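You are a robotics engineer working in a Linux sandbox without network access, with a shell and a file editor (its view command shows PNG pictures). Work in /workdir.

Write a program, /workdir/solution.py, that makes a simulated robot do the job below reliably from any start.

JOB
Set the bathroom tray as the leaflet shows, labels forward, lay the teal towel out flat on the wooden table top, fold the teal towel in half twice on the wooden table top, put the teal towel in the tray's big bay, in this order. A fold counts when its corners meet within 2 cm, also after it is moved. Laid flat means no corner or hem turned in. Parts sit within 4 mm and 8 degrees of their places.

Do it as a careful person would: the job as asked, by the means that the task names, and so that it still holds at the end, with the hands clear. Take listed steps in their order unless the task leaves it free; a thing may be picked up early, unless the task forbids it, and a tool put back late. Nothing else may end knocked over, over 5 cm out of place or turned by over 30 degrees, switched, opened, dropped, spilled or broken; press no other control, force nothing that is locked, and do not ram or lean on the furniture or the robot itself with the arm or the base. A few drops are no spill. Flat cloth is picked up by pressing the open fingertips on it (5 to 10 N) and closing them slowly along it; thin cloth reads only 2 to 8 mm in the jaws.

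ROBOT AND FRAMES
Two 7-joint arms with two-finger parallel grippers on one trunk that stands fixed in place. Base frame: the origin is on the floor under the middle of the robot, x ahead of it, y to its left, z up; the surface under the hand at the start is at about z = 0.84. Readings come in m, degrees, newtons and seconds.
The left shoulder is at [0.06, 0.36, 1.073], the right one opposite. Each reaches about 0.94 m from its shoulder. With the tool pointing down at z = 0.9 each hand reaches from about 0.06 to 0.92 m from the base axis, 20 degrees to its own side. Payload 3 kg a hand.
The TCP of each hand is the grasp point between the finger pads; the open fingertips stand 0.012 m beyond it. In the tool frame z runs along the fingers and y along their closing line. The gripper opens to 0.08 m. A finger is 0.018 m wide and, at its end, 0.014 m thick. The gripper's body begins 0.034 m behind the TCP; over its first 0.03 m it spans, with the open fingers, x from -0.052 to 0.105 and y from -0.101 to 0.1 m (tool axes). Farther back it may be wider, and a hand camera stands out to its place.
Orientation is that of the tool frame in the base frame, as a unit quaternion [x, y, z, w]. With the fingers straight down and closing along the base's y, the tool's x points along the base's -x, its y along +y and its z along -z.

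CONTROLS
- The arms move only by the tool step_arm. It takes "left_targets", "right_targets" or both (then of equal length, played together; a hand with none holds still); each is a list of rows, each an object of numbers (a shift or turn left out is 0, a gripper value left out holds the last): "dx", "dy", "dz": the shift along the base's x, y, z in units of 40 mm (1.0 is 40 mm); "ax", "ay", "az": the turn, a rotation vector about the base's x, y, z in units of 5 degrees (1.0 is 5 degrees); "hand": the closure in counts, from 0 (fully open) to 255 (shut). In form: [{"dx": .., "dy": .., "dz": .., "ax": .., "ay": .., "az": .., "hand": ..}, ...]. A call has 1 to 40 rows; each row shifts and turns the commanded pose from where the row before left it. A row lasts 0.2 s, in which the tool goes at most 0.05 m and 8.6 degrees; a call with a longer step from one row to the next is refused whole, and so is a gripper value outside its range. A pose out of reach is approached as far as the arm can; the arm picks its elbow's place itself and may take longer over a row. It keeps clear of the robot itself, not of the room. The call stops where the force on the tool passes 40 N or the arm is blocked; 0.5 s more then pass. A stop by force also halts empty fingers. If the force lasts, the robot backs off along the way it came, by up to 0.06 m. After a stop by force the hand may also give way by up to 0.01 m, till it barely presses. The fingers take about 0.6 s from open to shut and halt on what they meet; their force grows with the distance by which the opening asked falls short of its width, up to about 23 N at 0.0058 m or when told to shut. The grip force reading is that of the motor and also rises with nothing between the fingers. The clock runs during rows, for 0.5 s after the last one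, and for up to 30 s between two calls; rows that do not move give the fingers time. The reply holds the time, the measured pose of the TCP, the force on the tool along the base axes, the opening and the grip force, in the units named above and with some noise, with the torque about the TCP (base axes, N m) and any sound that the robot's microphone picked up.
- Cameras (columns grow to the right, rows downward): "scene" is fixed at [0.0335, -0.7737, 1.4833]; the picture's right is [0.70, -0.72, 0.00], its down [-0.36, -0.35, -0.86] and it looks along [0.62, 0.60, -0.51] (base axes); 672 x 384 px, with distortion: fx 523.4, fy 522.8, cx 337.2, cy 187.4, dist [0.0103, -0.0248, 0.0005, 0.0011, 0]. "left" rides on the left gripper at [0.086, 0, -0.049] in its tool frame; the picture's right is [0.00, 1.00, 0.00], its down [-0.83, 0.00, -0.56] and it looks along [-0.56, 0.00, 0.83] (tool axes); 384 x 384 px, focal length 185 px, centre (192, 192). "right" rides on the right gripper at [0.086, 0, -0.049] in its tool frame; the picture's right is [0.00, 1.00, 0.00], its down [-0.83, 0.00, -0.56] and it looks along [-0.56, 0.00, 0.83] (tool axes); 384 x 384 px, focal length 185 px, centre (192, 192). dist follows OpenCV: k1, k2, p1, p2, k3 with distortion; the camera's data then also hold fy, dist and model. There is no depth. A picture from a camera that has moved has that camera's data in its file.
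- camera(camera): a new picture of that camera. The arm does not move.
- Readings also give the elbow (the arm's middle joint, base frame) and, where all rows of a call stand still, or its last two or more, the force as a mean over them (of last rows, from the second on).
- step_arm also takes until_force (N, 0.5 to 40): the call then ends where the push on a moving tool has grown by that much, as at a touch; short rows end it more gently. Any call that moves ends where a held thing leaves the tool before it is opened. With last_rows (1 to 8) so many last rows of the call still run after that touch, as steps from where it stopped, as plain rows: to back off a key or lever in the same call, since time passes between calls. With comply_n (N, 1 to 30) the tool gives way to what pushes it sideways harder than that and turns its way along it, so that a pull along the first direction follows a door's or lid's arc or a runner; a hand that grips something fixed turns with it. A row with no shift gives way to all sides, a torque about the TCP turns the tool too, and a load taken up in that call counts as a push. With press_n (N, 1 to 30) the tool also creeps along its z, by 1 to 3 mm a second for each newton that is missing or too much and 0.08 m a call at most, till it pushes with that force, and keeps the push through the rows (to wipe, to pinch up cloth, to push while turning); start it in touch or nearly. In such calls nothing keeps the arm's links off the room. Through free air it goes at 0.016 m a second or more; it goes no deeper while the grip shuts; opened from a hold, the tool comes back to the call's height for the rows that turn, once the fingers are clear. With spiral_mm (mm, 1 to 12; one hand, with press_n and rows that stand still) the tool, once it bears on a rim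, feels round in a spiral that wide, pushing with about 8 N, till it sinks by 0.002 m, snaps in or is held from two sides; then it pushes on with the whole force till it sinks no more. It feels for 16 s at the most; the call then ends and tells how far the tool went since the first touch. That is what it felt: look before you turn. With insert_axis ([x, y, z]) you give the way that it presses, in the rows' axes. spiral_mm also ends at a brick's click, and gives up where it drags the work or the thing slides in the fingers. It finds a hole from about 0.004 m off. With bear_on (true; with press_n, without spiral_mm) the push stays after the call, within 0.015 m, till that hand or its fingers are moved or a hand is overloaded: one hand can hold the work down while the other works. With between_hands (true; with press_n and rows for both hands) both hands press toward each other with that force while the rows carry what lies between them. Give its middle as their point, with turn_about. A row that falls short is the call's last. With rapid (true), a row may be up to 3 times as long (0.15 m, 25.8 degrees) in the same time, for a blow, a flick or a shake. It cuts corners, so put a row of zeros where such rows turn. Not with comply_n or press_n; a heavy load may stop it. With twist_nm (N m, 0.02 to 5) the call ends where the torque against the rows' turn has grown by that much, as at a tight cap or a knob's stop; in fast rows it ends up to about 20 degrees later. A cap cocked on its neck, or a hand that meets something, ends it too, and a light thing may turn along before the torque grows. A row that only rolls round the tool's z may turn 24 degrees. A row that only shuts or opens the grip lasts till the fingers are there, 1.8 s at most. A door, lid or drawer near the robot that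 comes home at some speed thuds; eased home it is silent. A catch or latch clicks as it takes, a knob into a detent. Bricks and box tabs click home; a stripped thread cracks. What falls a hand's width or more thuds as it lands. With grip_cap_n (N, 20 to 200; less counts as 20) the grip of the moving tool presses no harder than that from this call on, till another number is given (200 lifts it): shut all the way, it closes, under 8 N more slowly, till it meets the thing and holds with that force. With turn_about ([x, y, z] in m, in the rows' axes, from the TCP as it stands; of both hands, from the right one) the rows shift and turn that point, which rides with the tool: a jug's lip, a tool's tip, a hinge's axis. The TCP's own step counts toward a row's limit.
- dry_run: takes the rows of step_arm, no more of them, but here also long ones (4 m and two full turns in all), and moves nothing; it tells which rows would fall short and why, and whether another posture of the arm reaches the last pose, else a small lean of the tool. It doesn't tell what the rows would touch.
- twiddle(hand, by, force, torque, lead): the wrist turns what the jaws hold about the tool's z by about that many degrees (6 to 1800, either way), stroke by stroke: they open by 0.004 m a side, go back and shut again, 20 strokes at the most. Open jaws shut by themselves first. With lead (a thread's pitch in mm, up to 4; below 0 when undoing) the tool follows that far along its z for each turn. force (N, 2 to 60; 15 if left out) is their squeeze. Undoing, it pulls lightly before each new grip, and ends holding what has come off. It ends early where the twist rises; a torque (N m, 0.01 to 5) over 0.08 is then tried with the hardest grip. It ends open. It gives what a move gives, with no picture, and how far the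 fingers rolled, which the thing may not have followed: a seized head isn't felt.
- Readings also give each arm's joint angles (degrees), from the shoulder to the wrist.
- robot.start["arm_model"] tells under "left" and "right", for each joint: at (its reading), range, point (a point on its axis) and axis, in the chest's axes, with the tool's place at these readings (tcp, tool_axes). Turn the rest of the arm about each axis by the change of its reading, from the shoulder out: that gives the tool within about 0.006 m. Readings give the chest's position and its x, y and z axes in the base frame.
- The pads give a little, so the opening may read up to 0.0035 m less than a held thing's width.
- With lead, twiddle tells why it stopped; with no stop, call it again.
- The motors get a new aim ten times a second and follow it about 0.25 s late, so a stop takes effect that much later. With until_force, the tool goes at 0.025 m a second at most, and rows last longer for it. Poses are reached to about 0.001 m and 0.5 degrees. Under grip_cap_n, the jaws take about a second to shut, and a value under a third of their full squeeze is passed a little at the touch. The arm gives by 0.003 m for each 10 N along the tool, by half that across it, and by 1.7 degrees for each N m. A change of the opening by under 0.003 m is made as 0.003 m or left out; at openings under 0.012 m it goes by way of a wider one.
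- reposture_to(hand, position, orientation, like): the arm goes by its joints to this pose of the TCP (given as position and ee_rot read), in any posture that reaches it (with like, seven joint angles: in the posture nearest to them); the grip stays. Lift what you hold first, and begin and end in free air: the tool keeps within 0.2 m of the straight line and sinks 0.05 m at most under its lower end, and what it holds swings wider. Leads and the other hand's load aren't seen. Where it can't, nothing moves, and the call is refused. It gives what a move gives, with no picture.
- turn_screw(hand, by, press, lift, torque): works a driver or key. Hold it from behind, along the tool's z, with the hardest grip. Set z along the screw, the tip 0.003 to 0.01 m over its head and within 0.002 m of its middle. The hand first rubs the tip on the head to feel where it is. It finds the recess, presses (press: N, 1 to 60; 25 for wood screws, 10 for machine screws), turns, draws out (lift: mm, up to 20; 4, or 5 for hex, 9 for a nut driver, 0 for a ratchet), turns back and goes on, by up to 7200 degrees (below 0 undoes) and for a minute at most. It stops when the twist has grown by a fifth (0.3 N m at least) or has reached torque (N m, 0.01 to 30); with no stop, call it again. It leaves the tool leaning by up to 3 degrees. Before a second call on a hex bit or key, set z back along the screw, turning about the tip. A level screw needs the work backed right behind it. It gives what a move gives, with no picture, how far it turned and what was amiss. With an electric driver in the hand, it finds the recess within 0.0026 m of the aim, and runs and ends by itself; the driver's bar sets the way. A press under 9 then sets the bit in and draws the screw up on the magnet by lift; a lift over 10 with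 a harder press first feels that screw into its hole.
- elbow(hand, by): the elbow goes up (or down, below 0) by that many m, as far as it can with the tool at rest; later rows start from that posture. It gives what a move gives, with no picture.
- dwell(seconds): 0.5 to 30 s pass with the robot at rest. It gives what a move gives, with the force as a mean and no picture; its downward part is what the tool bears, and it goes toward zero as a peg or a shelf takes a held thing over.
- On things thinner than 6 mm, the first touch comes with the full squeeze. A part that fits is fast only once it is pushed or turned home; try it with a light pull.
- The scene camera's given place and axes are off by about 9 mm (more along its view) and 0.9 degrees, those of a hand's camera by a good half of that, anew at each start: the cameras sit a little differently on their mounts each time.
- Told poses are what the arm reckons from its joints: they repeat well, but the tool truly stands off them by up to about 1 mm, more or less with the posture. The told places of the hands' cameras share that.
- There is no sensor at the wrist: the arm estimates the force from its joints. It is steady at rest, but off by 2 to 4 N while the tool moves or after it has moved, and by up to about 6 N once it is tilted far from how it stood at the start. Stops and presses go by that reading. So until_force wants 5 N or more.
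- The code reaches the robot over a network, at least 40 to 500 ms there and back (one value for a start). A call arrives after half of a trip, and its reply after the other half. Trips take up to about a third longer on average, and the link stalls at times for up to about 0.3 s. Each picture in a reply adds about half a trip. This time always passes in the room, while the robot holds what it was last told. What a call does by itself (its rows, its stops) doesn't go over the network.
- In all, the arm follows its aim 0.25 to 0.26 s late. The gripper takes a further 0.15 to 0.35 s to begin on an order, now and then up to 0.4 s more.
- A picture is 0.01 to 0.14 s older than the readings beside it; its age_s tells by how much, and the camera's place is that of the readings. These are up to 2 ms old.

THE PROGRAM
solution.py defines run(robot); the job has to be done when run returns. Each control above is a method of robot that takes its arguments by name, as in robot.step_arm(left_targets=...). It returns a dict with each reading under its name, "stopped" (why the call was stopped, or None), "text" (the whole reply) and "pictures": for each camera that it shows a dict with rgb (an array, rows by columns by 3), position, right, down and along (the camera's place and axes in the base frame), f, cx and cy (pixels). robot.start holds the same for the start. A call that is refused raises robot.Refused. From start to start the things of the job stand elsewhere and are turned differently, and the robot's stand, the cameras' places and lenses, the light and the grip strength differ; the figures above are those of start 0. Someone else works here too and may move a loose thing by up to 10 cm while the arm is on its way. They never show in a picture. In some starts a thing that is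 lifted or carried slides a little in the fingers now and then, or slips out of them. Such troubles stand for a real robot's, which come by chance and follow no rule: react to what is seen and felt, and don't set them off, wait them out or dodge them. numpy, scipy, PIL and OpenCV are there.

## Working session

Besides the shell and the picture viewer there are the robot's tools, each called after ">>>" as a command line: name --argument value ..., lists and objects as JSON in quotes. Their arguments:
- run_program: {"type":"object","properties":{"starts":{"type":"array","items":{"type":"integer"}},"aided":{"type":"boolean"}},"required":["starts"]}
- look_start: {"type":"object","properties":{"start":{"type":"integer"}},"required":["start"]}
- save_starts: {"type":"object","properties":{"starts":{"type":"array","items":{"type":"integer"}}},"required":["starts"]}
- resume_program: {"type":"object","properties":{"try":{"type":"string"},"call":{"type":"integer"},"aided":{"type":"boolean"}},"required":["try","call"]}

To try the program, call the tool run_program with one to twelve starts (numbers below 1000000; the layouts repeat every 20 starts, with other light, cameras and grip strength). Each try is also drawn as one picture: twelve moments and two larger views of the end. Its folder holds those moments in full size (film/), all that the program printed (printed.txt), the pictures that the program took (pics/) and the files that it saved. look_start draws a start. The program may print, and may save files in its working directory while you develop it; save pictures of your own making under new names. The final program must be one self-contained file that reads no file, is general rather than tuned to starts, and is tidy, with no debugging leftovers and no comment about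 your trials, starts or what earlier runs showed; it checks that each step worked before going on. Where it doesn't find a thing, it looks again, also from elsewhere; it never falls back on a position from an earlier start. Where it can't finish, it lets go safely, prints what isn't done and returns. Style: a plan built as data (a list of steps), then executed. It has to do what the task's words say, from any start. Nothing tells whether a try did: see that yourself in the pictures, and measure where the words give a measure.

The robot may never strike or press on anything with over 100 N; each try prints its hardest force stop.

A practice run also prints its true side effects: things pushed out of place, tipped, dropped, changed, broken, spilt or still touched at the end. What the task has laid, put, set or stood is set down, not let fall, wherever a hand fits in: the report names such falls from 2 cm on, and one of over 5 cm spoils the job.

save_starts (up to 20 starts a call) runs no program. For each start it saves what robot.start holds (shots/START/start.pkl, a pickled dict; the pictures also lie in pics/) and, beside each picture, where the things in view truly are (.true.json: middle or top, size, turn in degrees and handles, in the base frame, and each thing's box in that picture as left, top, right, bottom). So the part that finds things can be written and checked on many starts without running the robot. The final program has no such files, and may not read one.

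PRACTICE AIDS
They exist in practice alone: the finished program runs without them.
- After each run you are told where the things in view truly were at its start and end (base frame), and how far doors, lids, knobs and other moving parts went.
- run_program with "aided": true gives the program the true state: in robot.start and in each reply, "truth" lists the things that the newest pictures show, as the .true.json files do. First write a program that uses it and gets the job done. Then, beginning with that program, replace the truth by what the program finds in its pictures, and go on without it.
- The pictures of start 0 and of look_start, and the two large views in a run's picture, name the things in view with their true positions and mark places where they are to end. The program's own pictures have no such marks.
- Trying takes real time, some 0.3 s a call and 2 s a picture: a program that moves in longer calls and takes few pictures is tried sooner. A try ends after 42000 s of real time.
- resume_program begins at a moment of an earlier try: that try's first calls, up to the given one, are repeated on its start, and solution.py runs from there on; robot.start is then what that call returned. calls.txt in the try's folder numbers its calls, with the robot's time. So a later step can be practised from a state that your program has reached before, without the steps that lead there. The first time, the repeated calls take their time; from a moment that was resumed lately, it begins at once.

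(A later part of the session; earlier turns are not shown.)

>>> run_program --starts '[801,802,804,806,809,811,812,813,815,817,818,819]' --aided true

```text
start 801: the program ran to its end; ended at 961 s after 417 calls; force stops 0; side effects: teal towel is still touched; picture: runs/054_start801/film.png
truly, at the start (base frame, m): shampoo refill middle [0.514, -0.16, 0.888], turned 31.0 degrees; shower gel refill middle [0.523, 0.019, 0.894], turned 11.0 degrees; body lotion refill middle [0.541, -0.073, 0.894], turned 133.0 degrees; tooth mug middle [0.456, 0.024, 0.887], turned 69.0 degrees; china soap dish middle [0.455, -0.082, 0.856], turned -10.0 degrees; lemon soap middle [0.367, -0.005, 0.856], turned -102.0 degrees; mug cover middle [0.365, -0.09, 0.854], turned -90.0 degrees; teal towel middle [0.461, -0.387, 0.86], its own corners [[0.541, -0.298, 0.843], [0.467, -0.372, 0.843], [0.289, -0.352, 0.843], [0.469, -0.549, 0.843]], 35% lying open; wooden table top top [0.695, -0.4, 0.84], turned -90.0 degrees; tray's big bay top [0.455, -0.036, 0.846], turned -90.0 degrees; wooden bathroom tray middle [0.455, 0.01, 0.855], turned -90.0 degrees; press stud middle [0.73, -0.025, 0.842], turned 90.0 degrees; press stud middle [0.73, -0.06, 0.842], turned 90.0 degrees; press stud middle [0.73, -0.095, 0.842], turned 90.0 degrees; stud press ram middle [0.855, -0.04, 0.986], slid to -0.0 (shut 0.0, open 0.046); face towel middle [0.72, 0.28, 1.039], its own corners [[0.852, 0.214, 1.037], [0.851, 0.219, 1.042], [0.59, 0.22, 1.043], [0.591, 0.216, 1.037]], 52% lying open
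truly, at the end (base frame, m): teal towel middle [0.523, -0.399, 0.85], its own corners [[0.56, -0.151, 0.846], [0.407, -0.337, 0.853], [0.5, -0.629, 0.868], [0.376, -0.443, 0.855]], 50% lying open; film sleeve middle [0.6, -0.7, 0.84], its own corners [[0.66, -0.78, 0.84], [0.66, -0.62, 0.84], [0.54, -0.62, 0.84], [0.54, -0.78, 0.84]], 100% lying open; bathroom tray leaflet middle [0.795, -0.525, 0.973], turned -90.0 degrees; press stud middle [0.73, -0.025, 0.842], turned 90.0 degrees; wooden bathroom tray middle [0.455, 0.01, 0.855], turned -90.0 degrees; sponge middle [0.88, -0.25, 0.856]; stud press ram middle [0.855, -0.04, 0.986], slid to -0.0 (shut 0.0, open 0.046); laundry card middle [0.58, -0.96, 0.84], turned -90.0 degrees; measuring beaker middle [0.93, -0.38, 0.885], turned -90.0 degrees; stud press lever middle [0.806, -0.04, 1.162], turned to -0.0 degrees (shut 0.0, open 38.0); spray bottle middle [1.0, -0.23, 0.975], turned 90.0 degrees; bag sealer arm middle [0.83, -0.907, 0.999], turned to -0.0 degrees (shut 0.0, open 24.0)
truly, parts that move: stud press ram slides from 0 (shut) to 46 (open) mm: -0 at the start, -0 to -0 on the way, -0 at the end; laundry scale pan slides from 0 (shut) to 30 (open) mm: 0.3 at the start, 0.3 to 0.3 on the way, 0.3 at the end; stud press lever turns from 0 (shut) to 38 (open) degrees: -0 at the start, -0 to -0 on the way, -0 at the end; bag sealer arm turns from 0 (shut) to 24 (open) degrees: -0 at the start, -0 to -0 on the way, -0 at the end

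start 802: the program ran to its end; ended at 593 s after 282 calls; force stops 0; side effects: none; picture: runs/054_start802/film.png
truly, at the start (base frame, m): shampoo refill middle [0.54, -0.095, 0.894], turned -60.0 degrees; shower gel refill middle [0.54, 0.02, 0.894], turned -125.0 degrees; body lotion refill middle [0.54, -0.038, 0.894], turned -70.0 degrees; tooth mug middle [0.466, 0.023, 0.887], turned -28.0 degrees; china soap dish middle [0.455, -0.082, 0.856], turned -10.0 degrees; lemon soap middle [0.367, -0.005, 0.856], turned -102.0 degrees; mug cover middle [0.365, -0.09, 0.854], turned -90.0 degrees; teal towel middle [0.461, -0.387, 0.86], its own corners [[0.541, -0.298, 0.843], [0.467, -0.372, 0.843], [0.289, -0.352, 0.843], [0.469, -0.549, 0.843]], 35% lying open; wooden table top top [0.695, -0.4, 0.84], turned -90.0 degrees; tray's big bay top [0.455, -0.036, 0.846], turned -90.0 degrees; stud press lever middle [0.806, -0.04, 1.162], turned to -0.0 degrees (shut 0.0, open 38.0); wooden bathroom tray middle [0.455, 0.01, 0.855], turned -90.0 degrees; bathroom tray leaflet middle [0.795, -0.525, 0.973], turned -90.0 degrees; film sleeve middle [0.6, -0.7, 0.84], its own corners [[0.66, -0.78, 0.84], [0.66, -0.62, 0.84], [0.54, -0.62, 0.84], [0.54, -0.78, 0.84]], 100% lying open; press stud middle [0.73, -0.025, 0.842], turned 90.0 degrees; press stud middle [0.73, -0.06, 0.842], turned 90.0 degrees
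truly, at the end (base frame, m): shampoo refill middle [0.564, 0.109, 0.894], turned -90.0 degrees; shower gel refill middle [0.522, 0.109, 0.894], turned -91.0 degrees; body lotion refill middle [0.48, 0.108, 0.894], turned -92.0 degrees; tooth mug middle [0.427, 0.108, 0.887], turned 19.0 degrees; china soap dish middle [0.352, 0.109, 0.872], turned 90.0 degrees; lemon soap middle [0.351, 0.109, 0.883], turned -90.0 degrees; mug cover middle [0.428, 0.109, 0.923], turned -90.0 degrees; teal towel middle [0.459, -0.035, 0.857], its own corners [[0.566, 0.026, 0.853], [0.555, 0.025, 0.849], [0.557, 0.022, 0.866], [0.572, 0.022, 0.857]], 27% lying open; wooden table top top [0.695, -0.4, 0.84], turned -90.0 degrees; tray's big bay top [0.455, -0.036, 0.846], turned -90.0 degrees; yellow t-shirt middle [0.418, 0.307, 0.89], its own corners (two of the hem, then the upper outer ends) [[0.41, 0.387, 0.858], [0.421, 0.315, 0.857], [0.32, 0.258, 0.857], [0.494, 0.362, 0.857]], the middle of its top edge [0.394, 0.22, 0.864], 20% lying open; small blue tub middle [0.409, 0.311, 0.894], turned -90.0 degrees
truly, parts that move: stud press lever turns from 0 (shut) to 38 (open) degrees: -0 at the start, -0 to -0 on the way, -0 at the end; stud press ram slides from 0 (shut) to 46 (open) mm: -0 at the start, -0 to -0 on the way, -0 at the end; laundry scale pan slides from 0 (shut) to 30 (open) mm: 0.3 at the start, 0.3 to 0.3 on the way, 0.3 at the end; spray bottle trigger turns from 0 (shut) to 20 (open) degrees: -0 at the start, -0 to -0 on the way, -0 at the end

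start 804: the program ran to its end; ended at 491 s after 248 calls; force stops 0; side effects: none; picture: runs/054_start804/film.png
truly, at the start (base frame, m): shampoo refill middle [0.59, -0.095, 0.894], turned -60.0 degrees; shower gel refill middle [0.561, -0.161, 0.888], turned -128.0 degrees; body lotion refill middle [0.59, -0.038, 0.894], turned -70.0 degrees; tooth mug middle [0.5, 0.01, 0.887], turned -90.0 degrees; china soap dish middle [0.505, -0.082, 0.856], turned -10.0 degrees; lemon soap middle [0.439, -0.19, 0.85], turned -150.0 degrees; mug cover middle [0.412, -0.024, 0.854], turned -82.0 degrees; teal towel middle [0.511, -0.387, 0.86], its own corners [[0.591, -0.298, 0.843], [0.517, -0.372, 0.843], [0.339, -0.352, 0.843], [0.519, -0.549, 0.843]], 35% lying open; wooden table top top [0.745, -0.4, 0.84], turned -90.0 degrees; tray's big bay top [0.505, -0.036, 0.846], turned -90.0 degrees; wooden bathroom tray middle [0.505, 0.01, 0.855], turned -90.0 degrees; stud press lever middle [0.856, -0.04, 1.162], turned to -0.0 degrees (shut 0.0, open 38.0); face towel middle [0.77, 0.28, 1.039], its own corners [[0.902, 0.213, 1.037], [0.901, 0.218, 1.042], [0.64, 0.22, 1.043], [0.641, 0.216, 1.037]], 52% lying open; laundry scale pan middle [0.77, 0.28, 1.035], slid to 0.0003 (shut 0.0, open 0.03); press stud middle [0.78, -0.095, 0.842], turned 90.0 degrees; stud press ram middle [0.905, -0.04, 0.986], slid to -0.0 (shut 0.0, open 0.046)
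truly, at the end (base frame, m): shampoo refill middle [0.615, 0.109, 0.894], turned -90.0 degrees; shower gel refill middle [0.572, 0.109, 0.894], turned -87.0 degrees; body lotion refill middle [0.53, 0.109, 0.894], turned -92.0 degrees; tooth mug middle [0.478, 0.108, 0.887], turned -45.0 degrees; china soap dish middle [0.401, 0.107, 0.872], turned 90.0 degrees; lemon soap middle [0.4, 0.108, 0.883], turned -90.0 degrees; mug cover middle [0.478, 0.108, 0.923], turned -76.0 degrees; teal towel middle [0.509, -0.036, 0.857], its own corners [[0.613, 0.029, 0.854], [0.609, 0.027, 0.849], [0.608, 0.023, 0.869], [0.62, 0.022, 0.857]], 26% lying open; wooden table top top [0.745, -0.4, 0.84], turned -90.0 degrees; tray's big bay top [0.505, -0.036, 0.846], turned -90.0 degrees; yellow t-shirt middle [0.468, 0.307, 0.89], its own corners (two of the hem, then the upper outer ends) [[0.46, 0.387, 0.858], [0.471, 0.315, 0.857], [0.37, 0.258, 0.857], [0.544, 0.362, 0.857]], the middle of its top edge [0.444, 0.219, 0.864], 20% lying open; small blue tub middle [0.459, 0.311, 0.894], turned -90.0 degrees
truly, parts that move: stud press lever turns from 0 (shut) to 38 (open) degrees: -0 at the start, -0 to -0 on the way, -0 at the end; laundry scale pan slides from 0 (shut) to 30 (open) mm: 0.3 at the start, 0.3 to 0.3 on the way, 0.3 at the end; stud press ram slides from 0 (shut) to 46 (open) mm: -0 at the start, -0 to -0 on the way, -0 at the end

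start 806: the program ran to its end; ended at 418 s after 229 calls; force stops 0; side effects: none; picture: runs/054_start806/film.png
truly, at the start (base frame, m): shampoo refill middle [0.59, -0.045, 0.894], turned -60.0 degrees; shower gel refill middle [0.564, 0.034, 0.894], turned -147.0 degrees; body lotion refill middle [0.518, -0.112, 0.888], turned 24.0 degrees; tooth mug middle [0.458, 0.045, 0.887], turned 81.0 degrees; china soap dish middle [0.505, -0.032, 0.856], turned -10.0 degrees; lemon soap middle [0.418, -0.149, 0.85], turned 125.0 degrees; mug cover middle [0.415, -0.04, 0.854], turned -90.0 degrees; teal towel middle [0.511, -0.337, 0.86], its own corners [[0.591, -0.248, 0.843], [0.517, -0.322, 0.843], [0.339, -0.302, 0.843], [0.519, -0.499, 0.843]], 35% lying open; wooden table top top [0.745, -0.35, 0.84], turned -90.0 degrees; tray's big bay top [0.505, 0.014, 0.846], turned -90.0 degrees; stud press lever middle [0.856, 0.01, 1.162], turned to -0.0 degrees (shut 0.0, open 38.0); wooden bathroom tray middle [0.505, 0.06, 0.855], turned -90.0 degrees; press stud middle [0.78, 0.025, 0.842], turned 90.0 degrees; press stud middle [0.78, -0.01, 0.842], turned 90.0 degrees; stud press ram middle [0.905, 0.01, 0.986], slid to -0.0 (shut 0.0, open 0.046); press stud middle [0.78, -0.045, 0.842], turned 90.0 degrees
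truly, at the end (base frame, m): shampoo refill middle [0.616, 0.159, 0.894], turned -90.0 degrees; shower gel refill middle [0.572, 0.159, 0.894], turned -90.0 degrees; body lotion refill middle [0.532, 0.16, 0.894], turned -91.0 degrees; tooth mug middle [0.476, 0.158, 0.887], turned 126.0 degrees; china soap dish middle [0.401, 0.158, 0.872], turned 90.0 degrees; lemon soap middle [0.4, 0.159, 0.883], turned 90.0 degrees; mug cover middle [0.477, 0.158, 0.923], turned -89.0 degrees; teal towel middle [0.521, 0.01, 0.859], its own corners [[0.616, 0.073, 0.849], [0.602, 0.08, 0.85], [0.61, 0.082, 0.88], [0.627, 0.07, 0.849]], 26% lying open; wooden table top top [0.745, -0.35, 0.84], turned -90.0 degrees; tray's big bay top [0.505, 0.014, 0.846], turned -90.0 degrees; small cream tub middle [0.472, 0.551, 0.902], turned -90.0 degrees; yellow t-shirt middle [0.468, 0.357, 0.89], its own corners (two of the hem, then the upper outer ends) [[0.46, 0.437, 0.858], [0.471, 0.366, 0.857], [0.37, 0.308, 0.857], [0.544, 0.412, 0.857]], the middle of its top edge [0.444, 0.27, 0.864], 20% lying open; small blue tub middle [0.459, 0.361, 0.894], turned -90.0 degrees
truly, parts that move: stud press lever turns from 0 (shut) to 38 (open) degrees: -0 at the start, -0 to -0 on the way, -0 at the end; stud press ram slides from 0 (shut) to 46 (open) mm: -0 at the start, -0 to -0 on the way, -0 at the end; laundry scale pan slides from 0 (shut) to 30 (open) mm: 0.3 at the start, 0.3 to 0.3 on the way, 0.3 at the end; spray bottle trigger turns from 0 (shut) to 20 (open) degrees: -0 at the start, -0 to -0 on the way, -0 at the end

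start 809: the program ran to its end; ended at 621 s after 324 calls; force stops 0; side effects: none; picture: runs/054_start809/film.png
truly, at the start (base frame, m): shampoo refill middle [0.64, -0.005, 0.894], turned 19.0 degrees; shower gel refill middle [0.596, 0.069, 0.894], turned -143.0 degrees; body lotion refill middle [0.632, -0.109, 0.888], turned -169.0 degrees; tooth mug middle [0.497, 0.069, 0.887], turned -76.0 degrees; china soap dish middle [0.555, -0.032, 0.856], turned -10.0 degrees; lemon soap middle [0.444, -0.14, 0.85], turned -18.0 degrees; mug cover middle [0.465, -0.04, 0.854], turned -90.0 degrees; teal towel middle [0.561, -0.337, 0.86], its own corners [[0.641, -0.248, 0.843], [0.567, -0.322, 0.843], [0.389, -0.302, 0.843], [0.569, -0.499, 0.843]], 35% lying open; wooden table top top [0.795, -0.35, 0.84], turned -90.0 degrees; tray's big bay top [0.555, 0.014, 0.846], turned -90.0 degrees; stud press lever middle [0.906, 0.01, 1.162], turned to -0.0 degrees (shut 0.0, open 38.0); wooden bathroom tray middle [0.555, 0.06, 0.855], turned -90.0 degrees; face towel middle [0.82, 0.33, 1.039], its own corners [[0.952, 0.263, 1.037], [0.951, 0.268, 1.042], [0.69, 0.27, 1.043], [0.691, 0.266, 1.037]], 52% lying open; laundry scale pan middle [0.82, 0.33, 1.035], slid to 0.0003 (shut 0.0, open 0.03); stud press ram middle [0.955, 0.01, 0.986], slid to -0.0 (shut 0.0, open 0.046); laundry scale middle [0.816, 0.33, 0.915], turned -90.0 degrees
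truly, at the end (base frame, m): shampoo refill middle [0.666, 0.159, 0.894], turned -91.0 degrees; shower gel refill middle [0.624, 0.157, 0.894], turned -89.0 degrees; tooth mug middle [0.527, 0.159, 0.887], turned -30.0 degrees; china soap dish middle [0.452, 0.158, 0.872], turned 89.0 degrees; lemon soap middle [0.453, 0.16, 0.883], turned -90.0 degrees; mug cover middle [0.528, 0.159, 0.923], turned -46.0 degrees; teal towel middle [0.562, 0.012, 0.857], its own corners [[0.665, 0.077, 0.854], [0.659, 0.078, 0.849], [0.66, 0.07, 0.866], [0.673, 0.071, 0.856]], 26% lying open; wooden table top top [0.795, -0.35, 0.84], turned -90.0 degrees; tray's big bay top [0.555, 0.014, 0.846], turned -90.0 degrees; small cream tub middle [0.522, 0.551, 0.902], turned -90.0 degrees; yellow t-shirt middle [0.518, 0.357, 0.89], its own corners (two of the hem, then the upper outer ends) [[0.51, 0.437, 0.858], [0.521, 0.365, 0.857], [0.42, 0.308, 0.857], [0.594, 0.412, 0.857]], the middle of its top edge [0.494, 0.269, 0.864], 20% lying open; small blue tub middle [0.509, 0.361, 0.894], turned -90.0 degrees
truly, parts that move: stud press lever turns from 0 (shut) to 38 (open) degrees: -0 at the start, -0 to -0 on the way, -0 at the end; laundry scale pan slides from 0 (shut) to 30 (open) mm: 0.3 at the start, 0.3 to 0.3 on the way, 0.3 at the end; stud press ram slides from 0 (shut) to 46 (open) mm: -0 at the start, -0 to -0 on the way, -0 at the end; spray bottle trigger turns from 0 (shut) to 20 (open) degrees: -0 at the start, -0 to -0 on the way, -0 at the end

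start 811: the program ran to its end; ended at 488 s after 262 calls; force stops 0; side effects: none; picture: runs/054_start811/film.png
truly, at the start (base frame, m): shampoo refill middle [0.59, -0.095, 0.894], turned -60.0 degrees; shower gel refill middle [0.558, -0.161, 0.888], turned 135.0 degrees; body lotion refill middle [0.579, 0.028, 0.894], turned -69.0 degrees; tooth mug middle [0.491, 0.019, 0.887], turned 145.0 degrees; china soap dish middle [0.505, -0.082, 0.856], turned -10.0 degrees; lemon soap middle [0.414, -0.048, 0.856], turned -123.0 degrees; mug cover middle [0.401, -0.181, 0.848], turned -86.0 degrees; teal towel middle [0.511, -0.387, 0.86], its own corners [[0.591, -0.298, 0.843], [0.517, -0.372, 0.843], [0.339, -0.352, 0.843], [0.519, -0.549, 0.843]], 35% lying open; wooden table top top [0.745, -0.4, 0.84], turned -90.0 degrees; tray's big bay top [0.505, -0.036, 0.846], turned -90.0 degrees; stud press lever middle [0.856, -0.04, 1.162], turned to -0.0 degrees (shut 0.0, open 38.0); wooden bathroom tray middle [0.505, 0.01, 0.855], turned -90.0 degrees; bathroom tray leaflet middle [0.845, -0.525, 0.973], turned -90.0 degrees; face towel middle [0.77, 0.28, 1.039], its own corners [[0.902, 0.213, 1.037], [0.901, 0.218, 1.042], [0.64, 0.22, 1.043], [0.641, 0.216, 1.037]], 52% lying open; laundry scale pan middle [0.77, 0.28, 1.035], slid to 0.0003 (shut 0.0, open 0.03); film sleeve middle [0.65, -0.7, 0.84], its own corners [[0.71, -0.78, 0.84], [0.71, -0.62, 0.84], [0.59, -0.62, 0.84], [0.59, -0.78, 0.84]], 100% lying open
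truly, at the end (base frame, m): shampoo refill middle [0.616, 0.107, 0.894], turned -90.0 degrees; shower gel refill middle [0.572, 0.109, 0.894], turned -89.0 degrees; body lotion refill middle [0.53, 0.107, 0.894], turned -92.0 degrees; tooth mug middle [0.476, 0.108, 0.887], turned -171.0 degrees; china soap dish middle [0.402, 0.109, 0.872], turned 90.0 degrees; lemon soap middle [0.4, 0.108, 0.883], turned -90.0 degrees; mug cover middle [0.475, 0.108, 0.923], turned -56.0 degrees; teal towel middle [0.512, -0.035, 0.858], its own corners [[0.616, 0.035, 0.852], [0.602, 0.038, 0.849], [0.607, 0.032, 0.866], [0.616, 0.032, 0.858]], 26% lying open; wooden table top top [0.745, -0.4, 0.84], turned -90.0 degrees; tray's big bay top [0.505, -0.036, 0.846], turned -90.0 degrees; yellow t-shirt middle [0.468, 0.307, 0.89], its own corners (two of the hem, then the upper outer ends) [[0.46, 0.387, 0.858], [0.471, 0.315, 0.857], [0.37, 0.258, 0.857], [0.544, 0.362, 0.857]], the middle of its top edge [0.444, 0.219, 0.864], 20% lying open; small blue tub middle [0.459, 0.311, 0.894], turned -90.0 degrees
truly, parts that move: stud press lever turns from 0 (shut) to 38 (open) degrees: -0 at the start, -0 to -0 on the way, -0 at the end; laundry scale pan slides from 0 (shut) to 30 (open) mm: 0.3 at the start, 0.3 to 0.3 on the way, 0.3 at the end; stud press ram slides from 0 (shut) to 46 (open) mm: -0 at the start, -0 to -0 on the way, -0 at the end

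start 812: the program ran to its end; ended at 92 s after 43 calls; force stops 0; side effects: none; picture: runs/054_start812/film.png
truly, at the start (base frame, m): shampoo refill middle [0.59, -0.095, 0.894], turned -60.0 degrees; shower gel refill middle [0.58, 0.033, 0.894], turned 156.0 degrees; body lotion refill middle [0.589, -0.164, 0.888], turned 144.0 degrees; tooth mug middle [0.5, 0.01, 0.887], turned -90.0 degrees; china soap dish middle [0.505, -0.082, 0.856], turned -10.0 degrees; lemon soap middle [0.417, -0.005, 0.856], turned -102.0 degrees; mug cover middle [0.415, -0.09, 0.854], turned -90.0 degrees; teal towel middle [0.511, -0.387, 0.86], its own corners [[0.591, -0.298, 0.843], [0.517, -0.372, 0.843], [0.339, -0.352, 0.843], [0.519, -0.549, 0.843]], 35% lying open; wooden table top top [0.745, -0.4, 0.84], turned -90.0 degrees; tray's big bay top [0.505, -0.036, 0.846], turned -90.0 degrees; stud press lever middle [0.856, -0.04, 1.162], turned to -0.0 degrees (shut 0.0, open 38.0); face towel middle [0.77, 0.28, 1.039], its own corners [[0.902, 0.214, 1.037], [0.901, 0.219, 1.042], [0.64, 0.22, 1.043], [0.641, 0.216, 1.037]], 52% lying open; laundry scale pan middle [0.77, 0.28, 1.035], slid to 0.0003 (shut 0.0, open 0.03); wooden bathroom tray middle [0.505, 0.01, 0.855], turned -90.0 degrees; stud press ram middle [0.905, -0.04, 0.986], slid to -0.0 (shut 0.0, open 0.046); press stud middle [0.78, -0.025, 0.842], turned 90.0 degrees
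truly, at the end (base frame, m): shampoo refill middle [0.59, -0.095, 0.894], turned -60.0 degrees; shower gel refill middle [0.58, 0.033, 0.894], turned 156.0 degrees; body lotion refill middle [0.589, -0.164, 0.888], turned 144.0 degrees; tooth mug middle [0.5, 0.01, 0.887], turned -90.0 degrees; china soap dish middle [0.505, -0.082, 0.856], turned -10.0 degrees; lemon soap middle [0.417, -0.005, 0.856], turned -102.0 degrees; mug cover middle [0.415, -0.09, 0.854], turned -90.0 degrees; teal towel middle [0.511, -0.387, 0.86], its own corners [[0.591, -0.298, 0.843], [0.517, -0.372, 0.843], [0.339, -0.352, 0.843], [0.519, -0.549, 0.843]], 35% lying open; wooden table top top [0.745, -0.4, 0.84], turned -90.0 degrees; tray's big bay top [0.505, -0.036, 0.846], turned -90.0 degrees; yellow t-shirt middle [0.468, 0.307, 0.89], its own corners (two of the hem, then the upper outer ends) [[0.46, 0.387, 0.858], [0.471, 0.316, 0.857], [0.37, 0.258, 0.857], [0.544, 0.362, 0.857]], the middle of its top edge [0.444, 0.22, 0.864], 20% lying open; small blue tub middle [0.459, 0.311, 0.894], turned -90.0 degrees
truly, parts that move: stud press lever turns from 0 (shut) to 38 (open) degrees: -0 at the start, -0 to -0 on the way, -0 at the end; laundry scale pan slides from 0 (shut) to 30 (open) mm: 0.3 at the start, 0.3 to 0.3 on the way, 0.3 at the end; stud press ram slides from 0 (shut) to 46 (open) mm: -0 at the start, -0 to -0 on the way, -0 at the end

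start 813: the program ran to its end; ended at 479 s after 268 calls; force stops 1, the hardest at 40 N; side effects: none; picture: runs/054_start813/film.png
truly, at the start (base frame, m): shampoo refill middle [0.556, -0.111, 0.888], turned -138.0 degrees; shower gel refill middle [0.59, 0.07, 0.894], turned -125.0 degrees; body lotion refill middle [0.59, 0.012, 0.894], turned -70.0 degrees; tooth mug middle [0.484, 0.075, 0.887], turned -172.0 degrees; china soap dish middle [0.47, -0.036, 0.856], turned 173.0 degrees; lemon soap middle [0.399, 0.001, 0.856], turned -88.0 degrees; mug cover middle [0.392, -0.146, 0.848], turned 15.0 degrees; teal towel middle [0.511, -0.337, 0.86], its own corners [[0.591, -0.248, 0.843], [0.517, -0.322, 0.843], [0.339, -0.302, 0.843], [0.519, -0.499, 0.843]], 35% lying open; wooden table top top [0.745, -0.35, 0.84], turned -90.0 degrees; tray's big bay top [0.505, 0.014, 0.846], turned -90.0 degrees; wooden bathroom tray middle [0.505, 0.06, 0.855], turned -90.0 degrees; stud press lever middle [0.856, 0.01, 1.162], turned to -0.0 degrees (shut 0.0, open 38.0); press stud middle [0.78, -0.08, 0.842], turned 90.0 degrees; film sleeve middle [0.65, -0.65, 0.84], its own corners [[0.71, -0.73, 0.84], [0.71, -0.57, 0.84], [0.59, -0.57, 0.84], [0.59, -0.73, 0.84]], 100% lying open; stud press ram middle [0.905, 0.01, 0.986], slid to -0.0 (shut 0.0, open 0.046); face towel middle [0.77, 0.33, 1.039], its own corners [[0.902, 0.263, 1.037], [0.901, 0.268, 1.042], [0.64, 0.27, 1.043], [0.641, 0.266, 1.037]], 52% lying open
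truly, at the end (base frame, m): shampoo refill middle [0.615, 0.159, 0.894], turned -91.0 degrees; shower gel refill middle [0.573, 0.158, 0.894], turned -90.0 degrees; body lotion refill middle [0.532, 0.159, 0.894], turned -90.0 degrees; tooth mug middle [0.478, 0.158, 0.887], turned -126.0 degrees; china soap dish middle [0.401, 0.158, 0.872], turned -90.0 degrees; lemon soap middle [0.402, 0.159, 0.883], turned -90.0 degrees; mug cover middle [0.477, 0.159, 0.923], turned 30.0 degrees; teal towel middle [0.506, 0.01, 0.857], its own corners [[0.606, 0.079, 0.854], [0.6, 0.073, 0.849], [0.592, 0.085, 0.865], [0.61, 0.087, 0.86]], 27% lying open; wooden table top top [0.745, -0.35, 0.84], turned -90.0 degrees; tray's big bay top [0.505, 0.014, 0.846], turned -90.0 degrees; small cream tub middle [0.472, 0.551, 0.902], turned -90.0 degrees; yellow t-shirt middle [0.468, 0.357, 0.89], its own corners (two of the hem, then the upper outer ends) [[0.46, 0.437, 0.858], [0.471, 0.365, 0.857], [0.37, 0.308, 0.857], [0.544, 0.412, 0.857]], the middle of its top edge [0.444, 0.269, 0.864], 20% lying open; small blue tub middle [0.459, 0.361, 0.894], turned -90.0 degrees
truly, parts that move: stud press lever turns from 0 (shut) to 38 (open) degrees: -0 at the start, -0 to -0 on the way, -0 at the end; stud press ram slides from 0 (shut) to 46 (open) mm: -0 at the start, -0 to -0 on the way, -0 at the end; laundry scale pan slides from 0 (shut) to 30 (open) mm: 0.3 at the start, 0.3 to 0.3 on the way, 0.3 at the end; spray bottle trigger turns from 0 (shut) to 20 (open) degrees: -0 at the start, -0 to -0 on the way, -0 at the end

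start 815: the program ran to its end; ended at 492 s after 240 calls; force stops 0; side effects: none; picture: runs/054_start815/film.png
truly, at the start (base frame, m): shampoo refill middle [0.59, -0.045, 0.894], turned -60.0 degrees; shower gel refill middle [0.568, 0.093, 0.894], turned -89.0 degrees; body lotion refill middle [0.59, 0.012, 0.894], turned -70.0 degrees; tooth mug middle [0.5, 0.06, 0.887], turned -90.0 degrees; china soap dish middle [0.505, -0.032, 0.856], turned -10.0 degrees; lemon soap middle [0.417, 0.045, 0.856], turned -102.0 degrees; mug cover middle [0.415, -0.04, 0.854], turned -90.0 degrees; teal towel middle [0.511, -0.337, 0.86], its own corners [[0.591, -0.248, 0.843], [0.517, -0.322, 0.843], [0.339, -0.302, 0.843], [0.519, -0.499, 0.843]], 35% lying open; wooden table top top [0.745, -0.35, 0.84], turned -90.0 degrees; tray's big bay top [0.505, 0.014, 0.846], turned -90.0 degrees; small cream tub middle [0.472, 0.551, 0.902], turned -90.0 degrees; yellow t-shirt middle [0.468, 0.357, 0.89], its own corners (two of the hem, then the upper outer ends) [[0.46, 0.437, 0.858], [0.471, 0.366, 0.857], [0.37, 0.308, 0.857], [0.544, 0.412, 0.857]], the middle of its top edge [0.444, 0.27, 0.864], 20% lying open; small blue tub middle [0.459, 0.361, 0.894], turned -90.0 degrees; face towel middle [0.77, 0.33, 1.039], its own corners [[0.902, 0.264, 1.037], [0.901, 0.269, 1.042], [0.64, 0.27, 1.043], [0.641, 0.266, 1.037]], 52% lying open; laundry scale pan middle [0.77, 0.33, 1.035], slid to 0.0003 (shut 0.0, open 0.03); film sleeve middle [0.65, -0.65, 0.84], its own corners [[0.71, -0.73, 0.84], [0.71, -0.57, 0.84], [0.59, -0.57, 0.84], [0.59, -0.73, 0.84]], 100% lying open
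truly, at the end (base frame, m): shampoo refill middle [0.615, 0.158, 0.894], turned -90.0 degrees; shower gel refill middle [0.573, 0.159, 0.894], turned -90.0 degrees; body lotion refill middle [0.53, 0.159, 0.894], turned -92.0 degrees; tooth mug middle [0.477, 0.157, 0.887], turned -45.0 degrees; china soap dish middle [0.401, 0.157, 0.872], turned 90.0 degrees; lemon soap middle [0.402, 0.158, 0.883], turned -89.0 degrees; mug cover middle [0.477, 0.158, 0.923], turned -44.0 degrees; teal towel middle [0.506, 0.007, 0.858], its own corners [[0.609, 0.075, 0.852], [0.593, 0.073, 0.849], [0.599, 0.078, 0.866], [0.616, 0.071, 0.855]], 26% lying open; wooden table top top [0.745, -0.35, 0.84], turned -90.0 degrees; tray's big bay top [0.505, 0.014, 0.846], turned -90.0 degrees; small cream tub middle [0.472, 0.551, 0.902], turned -90.0 degrees; yellow t-shirt middle [0.468, 0.357, 0.89], its own corners (two of the hem, then the upper outer ends) [[0.46, 0.437, 0.858], [0.471, 0.366, 0.857], [0.37, 0.308, 0.857], [0.544, 0.412, 0.857]], the middle of its top edge [0.444, 0.27, 0.864], 20% lying open; small blue tub middle [0.459, 0.361, 0.894], turned -90.0 degrees
truly, parts that move: laundry scale pan slides from 0 (shut) to 30 (open) mm: 0.3 at the start, 0.3 to 0.3 on the way, 0.3 at the end; stud press lever turns from 0 (shut) to 38 (open) degrees: -0 at the start, -0 to -0 on the way, -0 at the end; stud press ram slides from 0 (shut) to 46 (open) mm: -0 at the start, -0 to -0 on the way, -0 at the end; spray bottle trigger turns from 0 (shut) to 20 (open) degrees: -0 at the start, -0 to -0 on the way, -0 at the end

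start 817: the program ran to its end; ended at 746 s after 308 calls; force stops 0; side effects: none; picture: runs/054_start817/film.png
truly, at the start (base frame, m): shampoo refill middle [0.566, -0.058, 0.888], turned -102.0 degrees; shower gel refill middle [0.618, 0.13, 0.894], turned -24.0 degrees; body lotion refill middle [0.64, 0.062, 0.894], turned -70.0 degrees; tooth mug middle [0.55, 0.11, 0.887], turned -90.0 degrees; china soap dish middle [0.555, 0.018, 0.856], turned -10.0 degrees; lemon soap middle [0.494, -0.094, 0.85], turned -174.0 degrees; mug cover middle [0.466, 0.025, 0.854], turned -93.0 degrees; teal towel middle [0.561, -0.287, 0.86], its own corners [[0.641, -0.198, 0.843], [0.567, -0.272, 0.843], [0.389, -0.252, 0.843], [0.569, -0.449, 0.843]], 35% lying open; wooden table top top [0.795, -0.3, 0.84], turned -90.0 degrees; tray's big bay top [0.555, 0.064, 0.846], turned -90.0 degrees; stud press lever middle [0.906, 0.06, 1.162], turned to -0.0 degrees (shut 0.0, open 38.0); wooden bathroom tray middle [0.555, 0.11, 0.855], turned -90.0 degrees; face towel middle [0.82, 0.38, 1.039], its own corners [[0.952, 0.314, 1.037], [0.951, 0.319, 1.042], [0.69, 0.32, 1.043], [0.691, 0.316, 1.037]], 52% lying open; laundry scale pan middle [0.82, 0.38, 1.035], slid to 0.0003 (shut 0.0, open 0.03); laundry scale middle [0.816, 0.38, 0.915], turned -90.0 degrees; press stud middle [0.83, 0.075, 0.842], turned 90.0 degrees
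truly, at the end (base frame, m): shower gel refill middle [0.623, 0.208, 0.894], turned -92.0 degrees; body lotion refill middle [0.582, 0.208, 0.894], turned -91.0 degrees; tooth mug middle [0.527, 0.207, 0.887], turned -45.0 degrees; china soap dish middle [0.452, 0.208, 0.872], turned 90.0 degrees; lemon soap middle [0.451, 0.209, 0.883], turned -90.0 degrees; mug cover middle [0.527, 0.208, 0.923], turned -93.0 degrees; teal towel middle [0.57, 0.053, 0.859], its own corners [[0.657, 0.125, 0.849], [0.67, 0.12, 0.849], [0.675, 0.118, 0.853], [0.655, 0.125, 0.865]], 26% lying open; wooden table top top [0.795, -0.3, 0.84], turned -90.0 degrees; tray's big bay top [0.555, 0.064, 0.846], turned -90.0 degrees; yellow t-shirt middle [0.518, 0.407, 0.89], its own corners (two of the hem, then the upper outer ends) [[0.51, 0.487, 0.858], [0.521, 0.416, 0.857], [0.42, 0.358, 0.857], [0.594, 0.462, 0.857]], the middle of its top edge [0.494, 0.32, 0.864], 20% lying open; small blue tub middle [0.509, 0.411, 0.894], turned -90.0 degrees
truly, parts that move: stud press lever turns from 0 (shut) to 38 (open) degrees: -0 at the start, -0 to -0 on the way, -0 at the end; laundry scale pan slides from 0 (shut) to 30 (open) mm: 0.3 at the start, 0.3 to 0.3 on the way, 0.3 at the end; stud press ram slides from 0 (shut) to 46 (open) mm: -0 at the start, -0 to -0 on the way, -0 at the end; spray bottle trigger turns from 0 (shut) to 20 (open) degrees: -0 at the start, -0 to -0 on the way, -0 at the end; bag sealer arm turns from 0 (shut) to 24 (open) degrees: -0 at the start, -0 to -0 on the way, -0 at the end

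start 818: the program ran to its end; ended at 700 s after 359 calls; force stops 0; side effects: none; picture: runs/054_start818/film.png
truly, at the start (base frame, m): shampoo refill middle [0.546, -0.009, 0.888], turned -112.0 degrees; shower gel refill middle [0.474, -0.011, 0.888], turned 7.0 degrees; body lotion refill middle [0.59, 0.112, 0.894], turned -70.0 degrees; tooth mug middle [0.52, 0.139, 0.887], turned 5.0 degrees; china soap dish middle [0.505, 0.068, 0.856], turned -10.0 degrees; lemon soap middle [0.417, 0.145, 0.856], turned -102.0 degrees; mug cover middle [0.415, 0.06, 0.854], turned -90.0 degrees; teal towel middle [0.511, -0.237, 0.86], its own corners [[0.591, -0.148, 0.843], [0.517, -0.222, 0.843], [0.339, -0.202, 0.843], [0.519, -0.399, 0.843]], 35% lying open; wooden table top top [0.745, -0.25, 0.84], turned -90.0 degrees; tray's big bay top [0.505, 0.114, 0.846], turned -90.0 degrees; stud press lever middle [0.856, 0.11, 1.162], turned to -0.0 degrees (shut 0.0, open 38.0); face towel middle [0.769, 0.43, 1.039], its own corners [[0.902, 0.364, 1.037], [0.901, 0.369, 1.042], [0.64, 0.37, 1.043], [0.64, 0.366, 1.037]], 52% lying open; laundry scale pan middle [0.77, 0.43, 1.035], slid to 0.0003 (shut 0.0, open 0.03); bathroom tray leaflet middle [0.845, -0.375, 0.973], turned -90.0 degrees; wooden bathroom tray middle [0.505, 0.16, 0.855], turned -90.0 degrees; stud press ram middle [0.905, 0.11, 0.986], slid to -0.0 (shut 0.0, open 0.046)
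truly, at the end (base frame, m): shampoo refill middle [0.615, 0.258, 0.894], turned -90.0 degrees; shower gel refill middle [0.572, 0.258, 0.894], turned -90.0 degrees; body lotion refill middle [0.53, 0.258, 0.894], turned -93.0 degrees; tooth mug middle [0.477, 0.259, 0.887], turned 51.0 degrees; china soap dish middle [0.399, 0.258, 0.872], turned 91.0 degrees; lemon soap middle [0.398, 0.26, 0.883], turned -90.0 degrees; mug cover middle [0.476, 0.259, 0.923], turned -45.0 degrees; teal towel middle [0.634, -0.229, 0.852], its own corners [[0.628, -0.015, 0.86], [0.607, -0.012, 0.846], [0.723, -0.404, 0.862], [0.644, -0.39, 0.843]], 39% lying open; wooden table top top [0.745, -0.25, 0.84], turned -90.0 degrees; tray's big bay top [0.505, 0.114, 0.846], turned -90.0 degrees; yellow t-shirt middle [0.468, 0.457, 0.89], its own corners (two of the hem, then the upper outer ends) [[0.46, 0.537, 0.858], [0.471, 0.466, 0.857], [0.37, 0.408, 0.857], [0.544, 0.512, 0.857]], the middle of its top edge [0.444, 0.37, 0.864], 20% lying open; small blue tub middle [0.459, 0.461, 0.894], turned -90.0 degrees
truly, parts that move: stud press lever turns from 0 (shut) to 38 (open) degrees: -0 at the start, -0 to -0 on the way, -0 at the end; laundry scale pan slides from 0 (shut) to 30 (open) mm: 0.3 at the start, 0.3 to 0.3 on the way, 0.3 at the end; stud press ram slides from 0 (shut) to 46 (open) mm: -0 at the start, -0 to -0 on the way, -0 at the end; spray bottle trigger turns from 0 (shut) to 20 (open) degrees: -0 at the start, -0 to -0 on the way, -0 at the end

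start 819: the program ran to its end; ended at 519 s after 253 calls; force stops 0; side effects: none; picture: runs/054_start819/film.png
truly, at the start (base frame, m): shampoo refill middle [0.64, 0.005, 0.894], turned -60.0 degrees; shower gel refill middle [0.526, -0.06, 0.888], turned 121.0 degrees; body lotion refill middle [0.64, 0.062, 0.894], turned -70.0 degrees; tooth mug middle [0.556, 0.118, 0.887], turned 92.0 degrees; china soap dish middle [0.555, 0.018, 0.856], turned -10.0 degrees; lemon soap middle [0.467, 0.095, 0.856], turned -102.0 degrees; mug cover middle [0.465, 0.01, 0.854], turned -90.0 degrees; teal towel middle [0.561, -0.287, 0.86], its own corners [[0.641, -0.198, 0.843], [0.567, -0.272, 0.843], [0.389, -0.252, 0.843], [0.569, -0.449, 0.843]], 35% lying open; wooden table top top [0.795, -0.3, 0.84], turned -90.0 degrees; tray's big bay top [0.555, 0.064, 0.846], turned -90.0 degrees; wooden bathroom tray middle [0.555, 0.11, 0.855], turned -90.0 degrees; stud press lever middle [0.906, 0.06, 1.162], turned to -0.0 degrees (shut 0.0, open 38.0); yellow t-shirt middle [0.518, 0.407, 0.89], its own corners (two of the hem, then the upper outer ends) [[0.51, 0.487, 0.858], [0.521, 0.415, 0.857], [0.42, 0.358, 0.857], [0.594, 0.462, 0.857]], the middle of its top edge [0.494, 0.319, 0.864], 20% lying open; small blue tub middle [0.509, 0.411, 0.894], turned -90.0 degrees; bathroom tray leaflet middle [0.895, -0.425, 0.973], turned -90.0 degrees; face towel middle [0.82, 0.38, 1.039], its own corners [[0.952, 0.313, 1.037], [0.951, 0.318, 1.042], [0.69, 0.32, 1.043], [0.691, 0.316, 1.037]], 52% lying open
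truly, at the end (base frame, m): shampoo refill middle [0.665, 0.208, 0.894], turned -91.0 degrees; shower gel refill middle [0.623, 0.209, 0.894], turned -92.0 degrees; body lotion refill middle [0.58, 0.208, 0.894], turned -91.0 degrees; tooth mug middle [0.528, 0.208, 0.887], turned 137.0 degrees; china soap dish middle [0.451, 0.208, 0.872], turned 91.0 degrees; lemon soap middle [0.451, 0.209, 0.883], turned -90.0 degrees; mug cover middle [0.527, 0.208, 0.923], turned -89.0 degrees; teal towel middle [0.56, 0.057, 0.858], its own corners [[0.65, 0.122, 0.849], [0.659, 0.125, 0.853], [0.666, 0.126, 0.857], [0.652, 0.122, 0.867]], 26% lying open; wooden table top top [0.795, -0.3, 0.84], turned -90.0 degrees; tray's big bay top [0.555, 0.064, 0.846], turned -90.0 degrees; yellow t-shirt middle [0.518, 0.407, 0.89], its own corners (two of the hem, then the upper outer ends) [[0.51, 0.487, 0.858], [0.521, 0.415, 0.857], [0.42, 0.358, 0.857], [0.594, 0.462, 0.857]], the middle of its top edge [0.494, 0.319, 0.864], 20% lying open; small blue tub middle [0.509, 0.411, 0.894], turned -90.0 degrees; small cream tub middle [0.522, 0.601, 0.902], turned -90.0 degrees
truly, parts that move: stud press lever turns from 0 (shut) to 38 (open) degrees: -0 at the start, -0 to -0 on the way, -0 at the end; laundry scale pan slides from 0 (shut) to 30 (open) mm: 0.3 at the start, 0.3 to 0.3 on the way, 0.3 at the end; stud press ram slides from 0 (shut) to 46 (open) mm: -0 at the start, -0 to -0 on the way, -0 at the end; spray bottle trigger turns from 0 (shut) to 20 (open) degrees: -0 at the start, -0 to -0 on the way, -0 at the end
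```

```bash
cd /workdir; python3 dev/st.py 54; for s in 801 802 804 806 809 811 812 813 815 817 818 819; do echo $s $(grep -h ">> setback" runs/054_start$s/log.txt | cut -c13-95 | tr '\n' '|') $(tail -2 runs/054_start$s/log.txt | cut -c1-60 | tr '\n' ' '); done
```

```text
54:801 FOLD 0.0087 0.0068 -4 |  17   6 | u   5   6  -2 v   2   6   2 z 18 max  8
54:801 STOW 0.0129 0.011 -10 |  | u 156 168 154 v 140 141 142 z 12 max 219
54:802 FOLD 0.0083 0.007 -1 |   8   4 | u   3   5  -9 v   8   5   4 z 17 max 14
54:802 STOW 0.0162 0.014 -6 |  | u  11  17   2 v   1  -3  -3 z 17 max 17
54:804 FOLD 0.008 0.0066 -0 |  11   0 | u   2   3 -10 v   4   1   3 z 19 max 13
54:804 STOW 0.0151 0.0133 -5 |  | u   4  11  -1 v   2  -5  -4 z 20 max 12
54:806 FOLD 0.0102 0.0099 3 |  -3  -8 | u   6 -62 -62 v   4   1   8 z 33 max 68
54:806 STOW 0.0158 0.0125 -4 |  | u  14  25   8 v  -7 -10   2 z 30 max 26
54:809 FOLD 0.0084 0.0072 -1 |   9   5 | u   2   7  -6 v   8   1  -1 z 18 max 13
54:809 STOW 0.0157 0.0142 -4 |  | u   6  14   1 v  -1  -7  -8 z 17 max 15
54:811 FOLD 0.0084 0.007 -4 |  15   2 | u   6   9   0 v   0  -4  -3 z 21 max  9
54:811 STOW 0.0182 0.0136 -5 |  | u  14  14   5 v  -3  -6  -6 z 17 max 15
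54:813 FOLD 0.0096 0.008 -1 |   0  -1 | u   4  10 -14 v   8  10  13 z 18 max 24
54:813 STOW 0.016 0.0144 2 |  | u   6  10  -8 v   6  14  12 z 16 max 18
54:815 FOLD 0.0089 0.0067 -3 |   7  -1 | u   9  14  -5 v   4   1  10 z 16 max 21
54:815 STOW 0.0144 0.0118 -3 |  | u  16  23   6 v   2  -2   5 z 17 max 23
54:817 FOLD 0.0084 0.007 -4 |  11   2 | u   2   8  -4 v   4   0   1 z 19 max 12
54:817 STOW 0.0134 0.0125 -9 |  | u  13  18  -2 v  -5  -7   0 z 16 max 21
54:818 FOLD 0.0129 0.0083 -3 |   9   1 | u   9  14  -1 v   5  -3   7 z 23 max 18
54:818 STOW 0.0158 0.0135 -2 |  | u  16  20   3 v   2  -4   5 z 17 max 20
54:819 FOLD 0.0069 0.0062 -2 |  10   8 | u   3   9  -3 v   6   7   1 z 17 max 13
54:819 STOW 0.0136 0.0122 -6 |  | u   9  16   2 v   3   4   0 z 18 max 16
801 put the towel in the bay: it did not come out right|lay the towel flat: it did not come out right| END real 7002
802 set the orange bottle: stopped in row 4 (left hand): the held thing left the tool; | >> the job is done END real 3634
804 >> the job is done END real 3086
806 >> the job is done END real 2883
809 set the soap dish: stopped in row 11 (right hand): the held thing left the tool; th|set the soap: stopped in row 8 (right hand): the held thing left the tool; the comm|set the soap: stopped in row 5 (left hand): the held thing left the tool; the comma| >> the job is done END real 3694
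811 >> the job is done END real 3216
812 find the tray and its parts: the mug was not found|find the tray and its parts: the mug was not found|find the tray and its parts: the mug was not found|find the tray and its parts: the mug was not found| >> not done: find the tray and its parts, set the orange bot END real 424
813 >> the job is done END real 3206
815 >> the job is done END real 3314
817 lay the towel flat: stopped in row 8 (right hand): the held thing left the tool; th| >> the job is done END real 5340
818 find the tray and its parts: the mug was not found|find the tray and its parts: the mug was not found|set the pink bottle: stopped in row 6 (left hand): the held thing left the tool; th|put the towel in the bay: it did not come out right|lay the towel flat: the left hand does not hold the towel as it should|lay the towel flat: the left hand does not hold the towel as it should|lay the towel flat: the left hand does not hold the towel as it should|lay the towel flat: the right hand does not hold the towel as it should| >> not done: lay the towel flat, fold the towel once, fold t END real 4768
819 >> the job is done END real 3467
```

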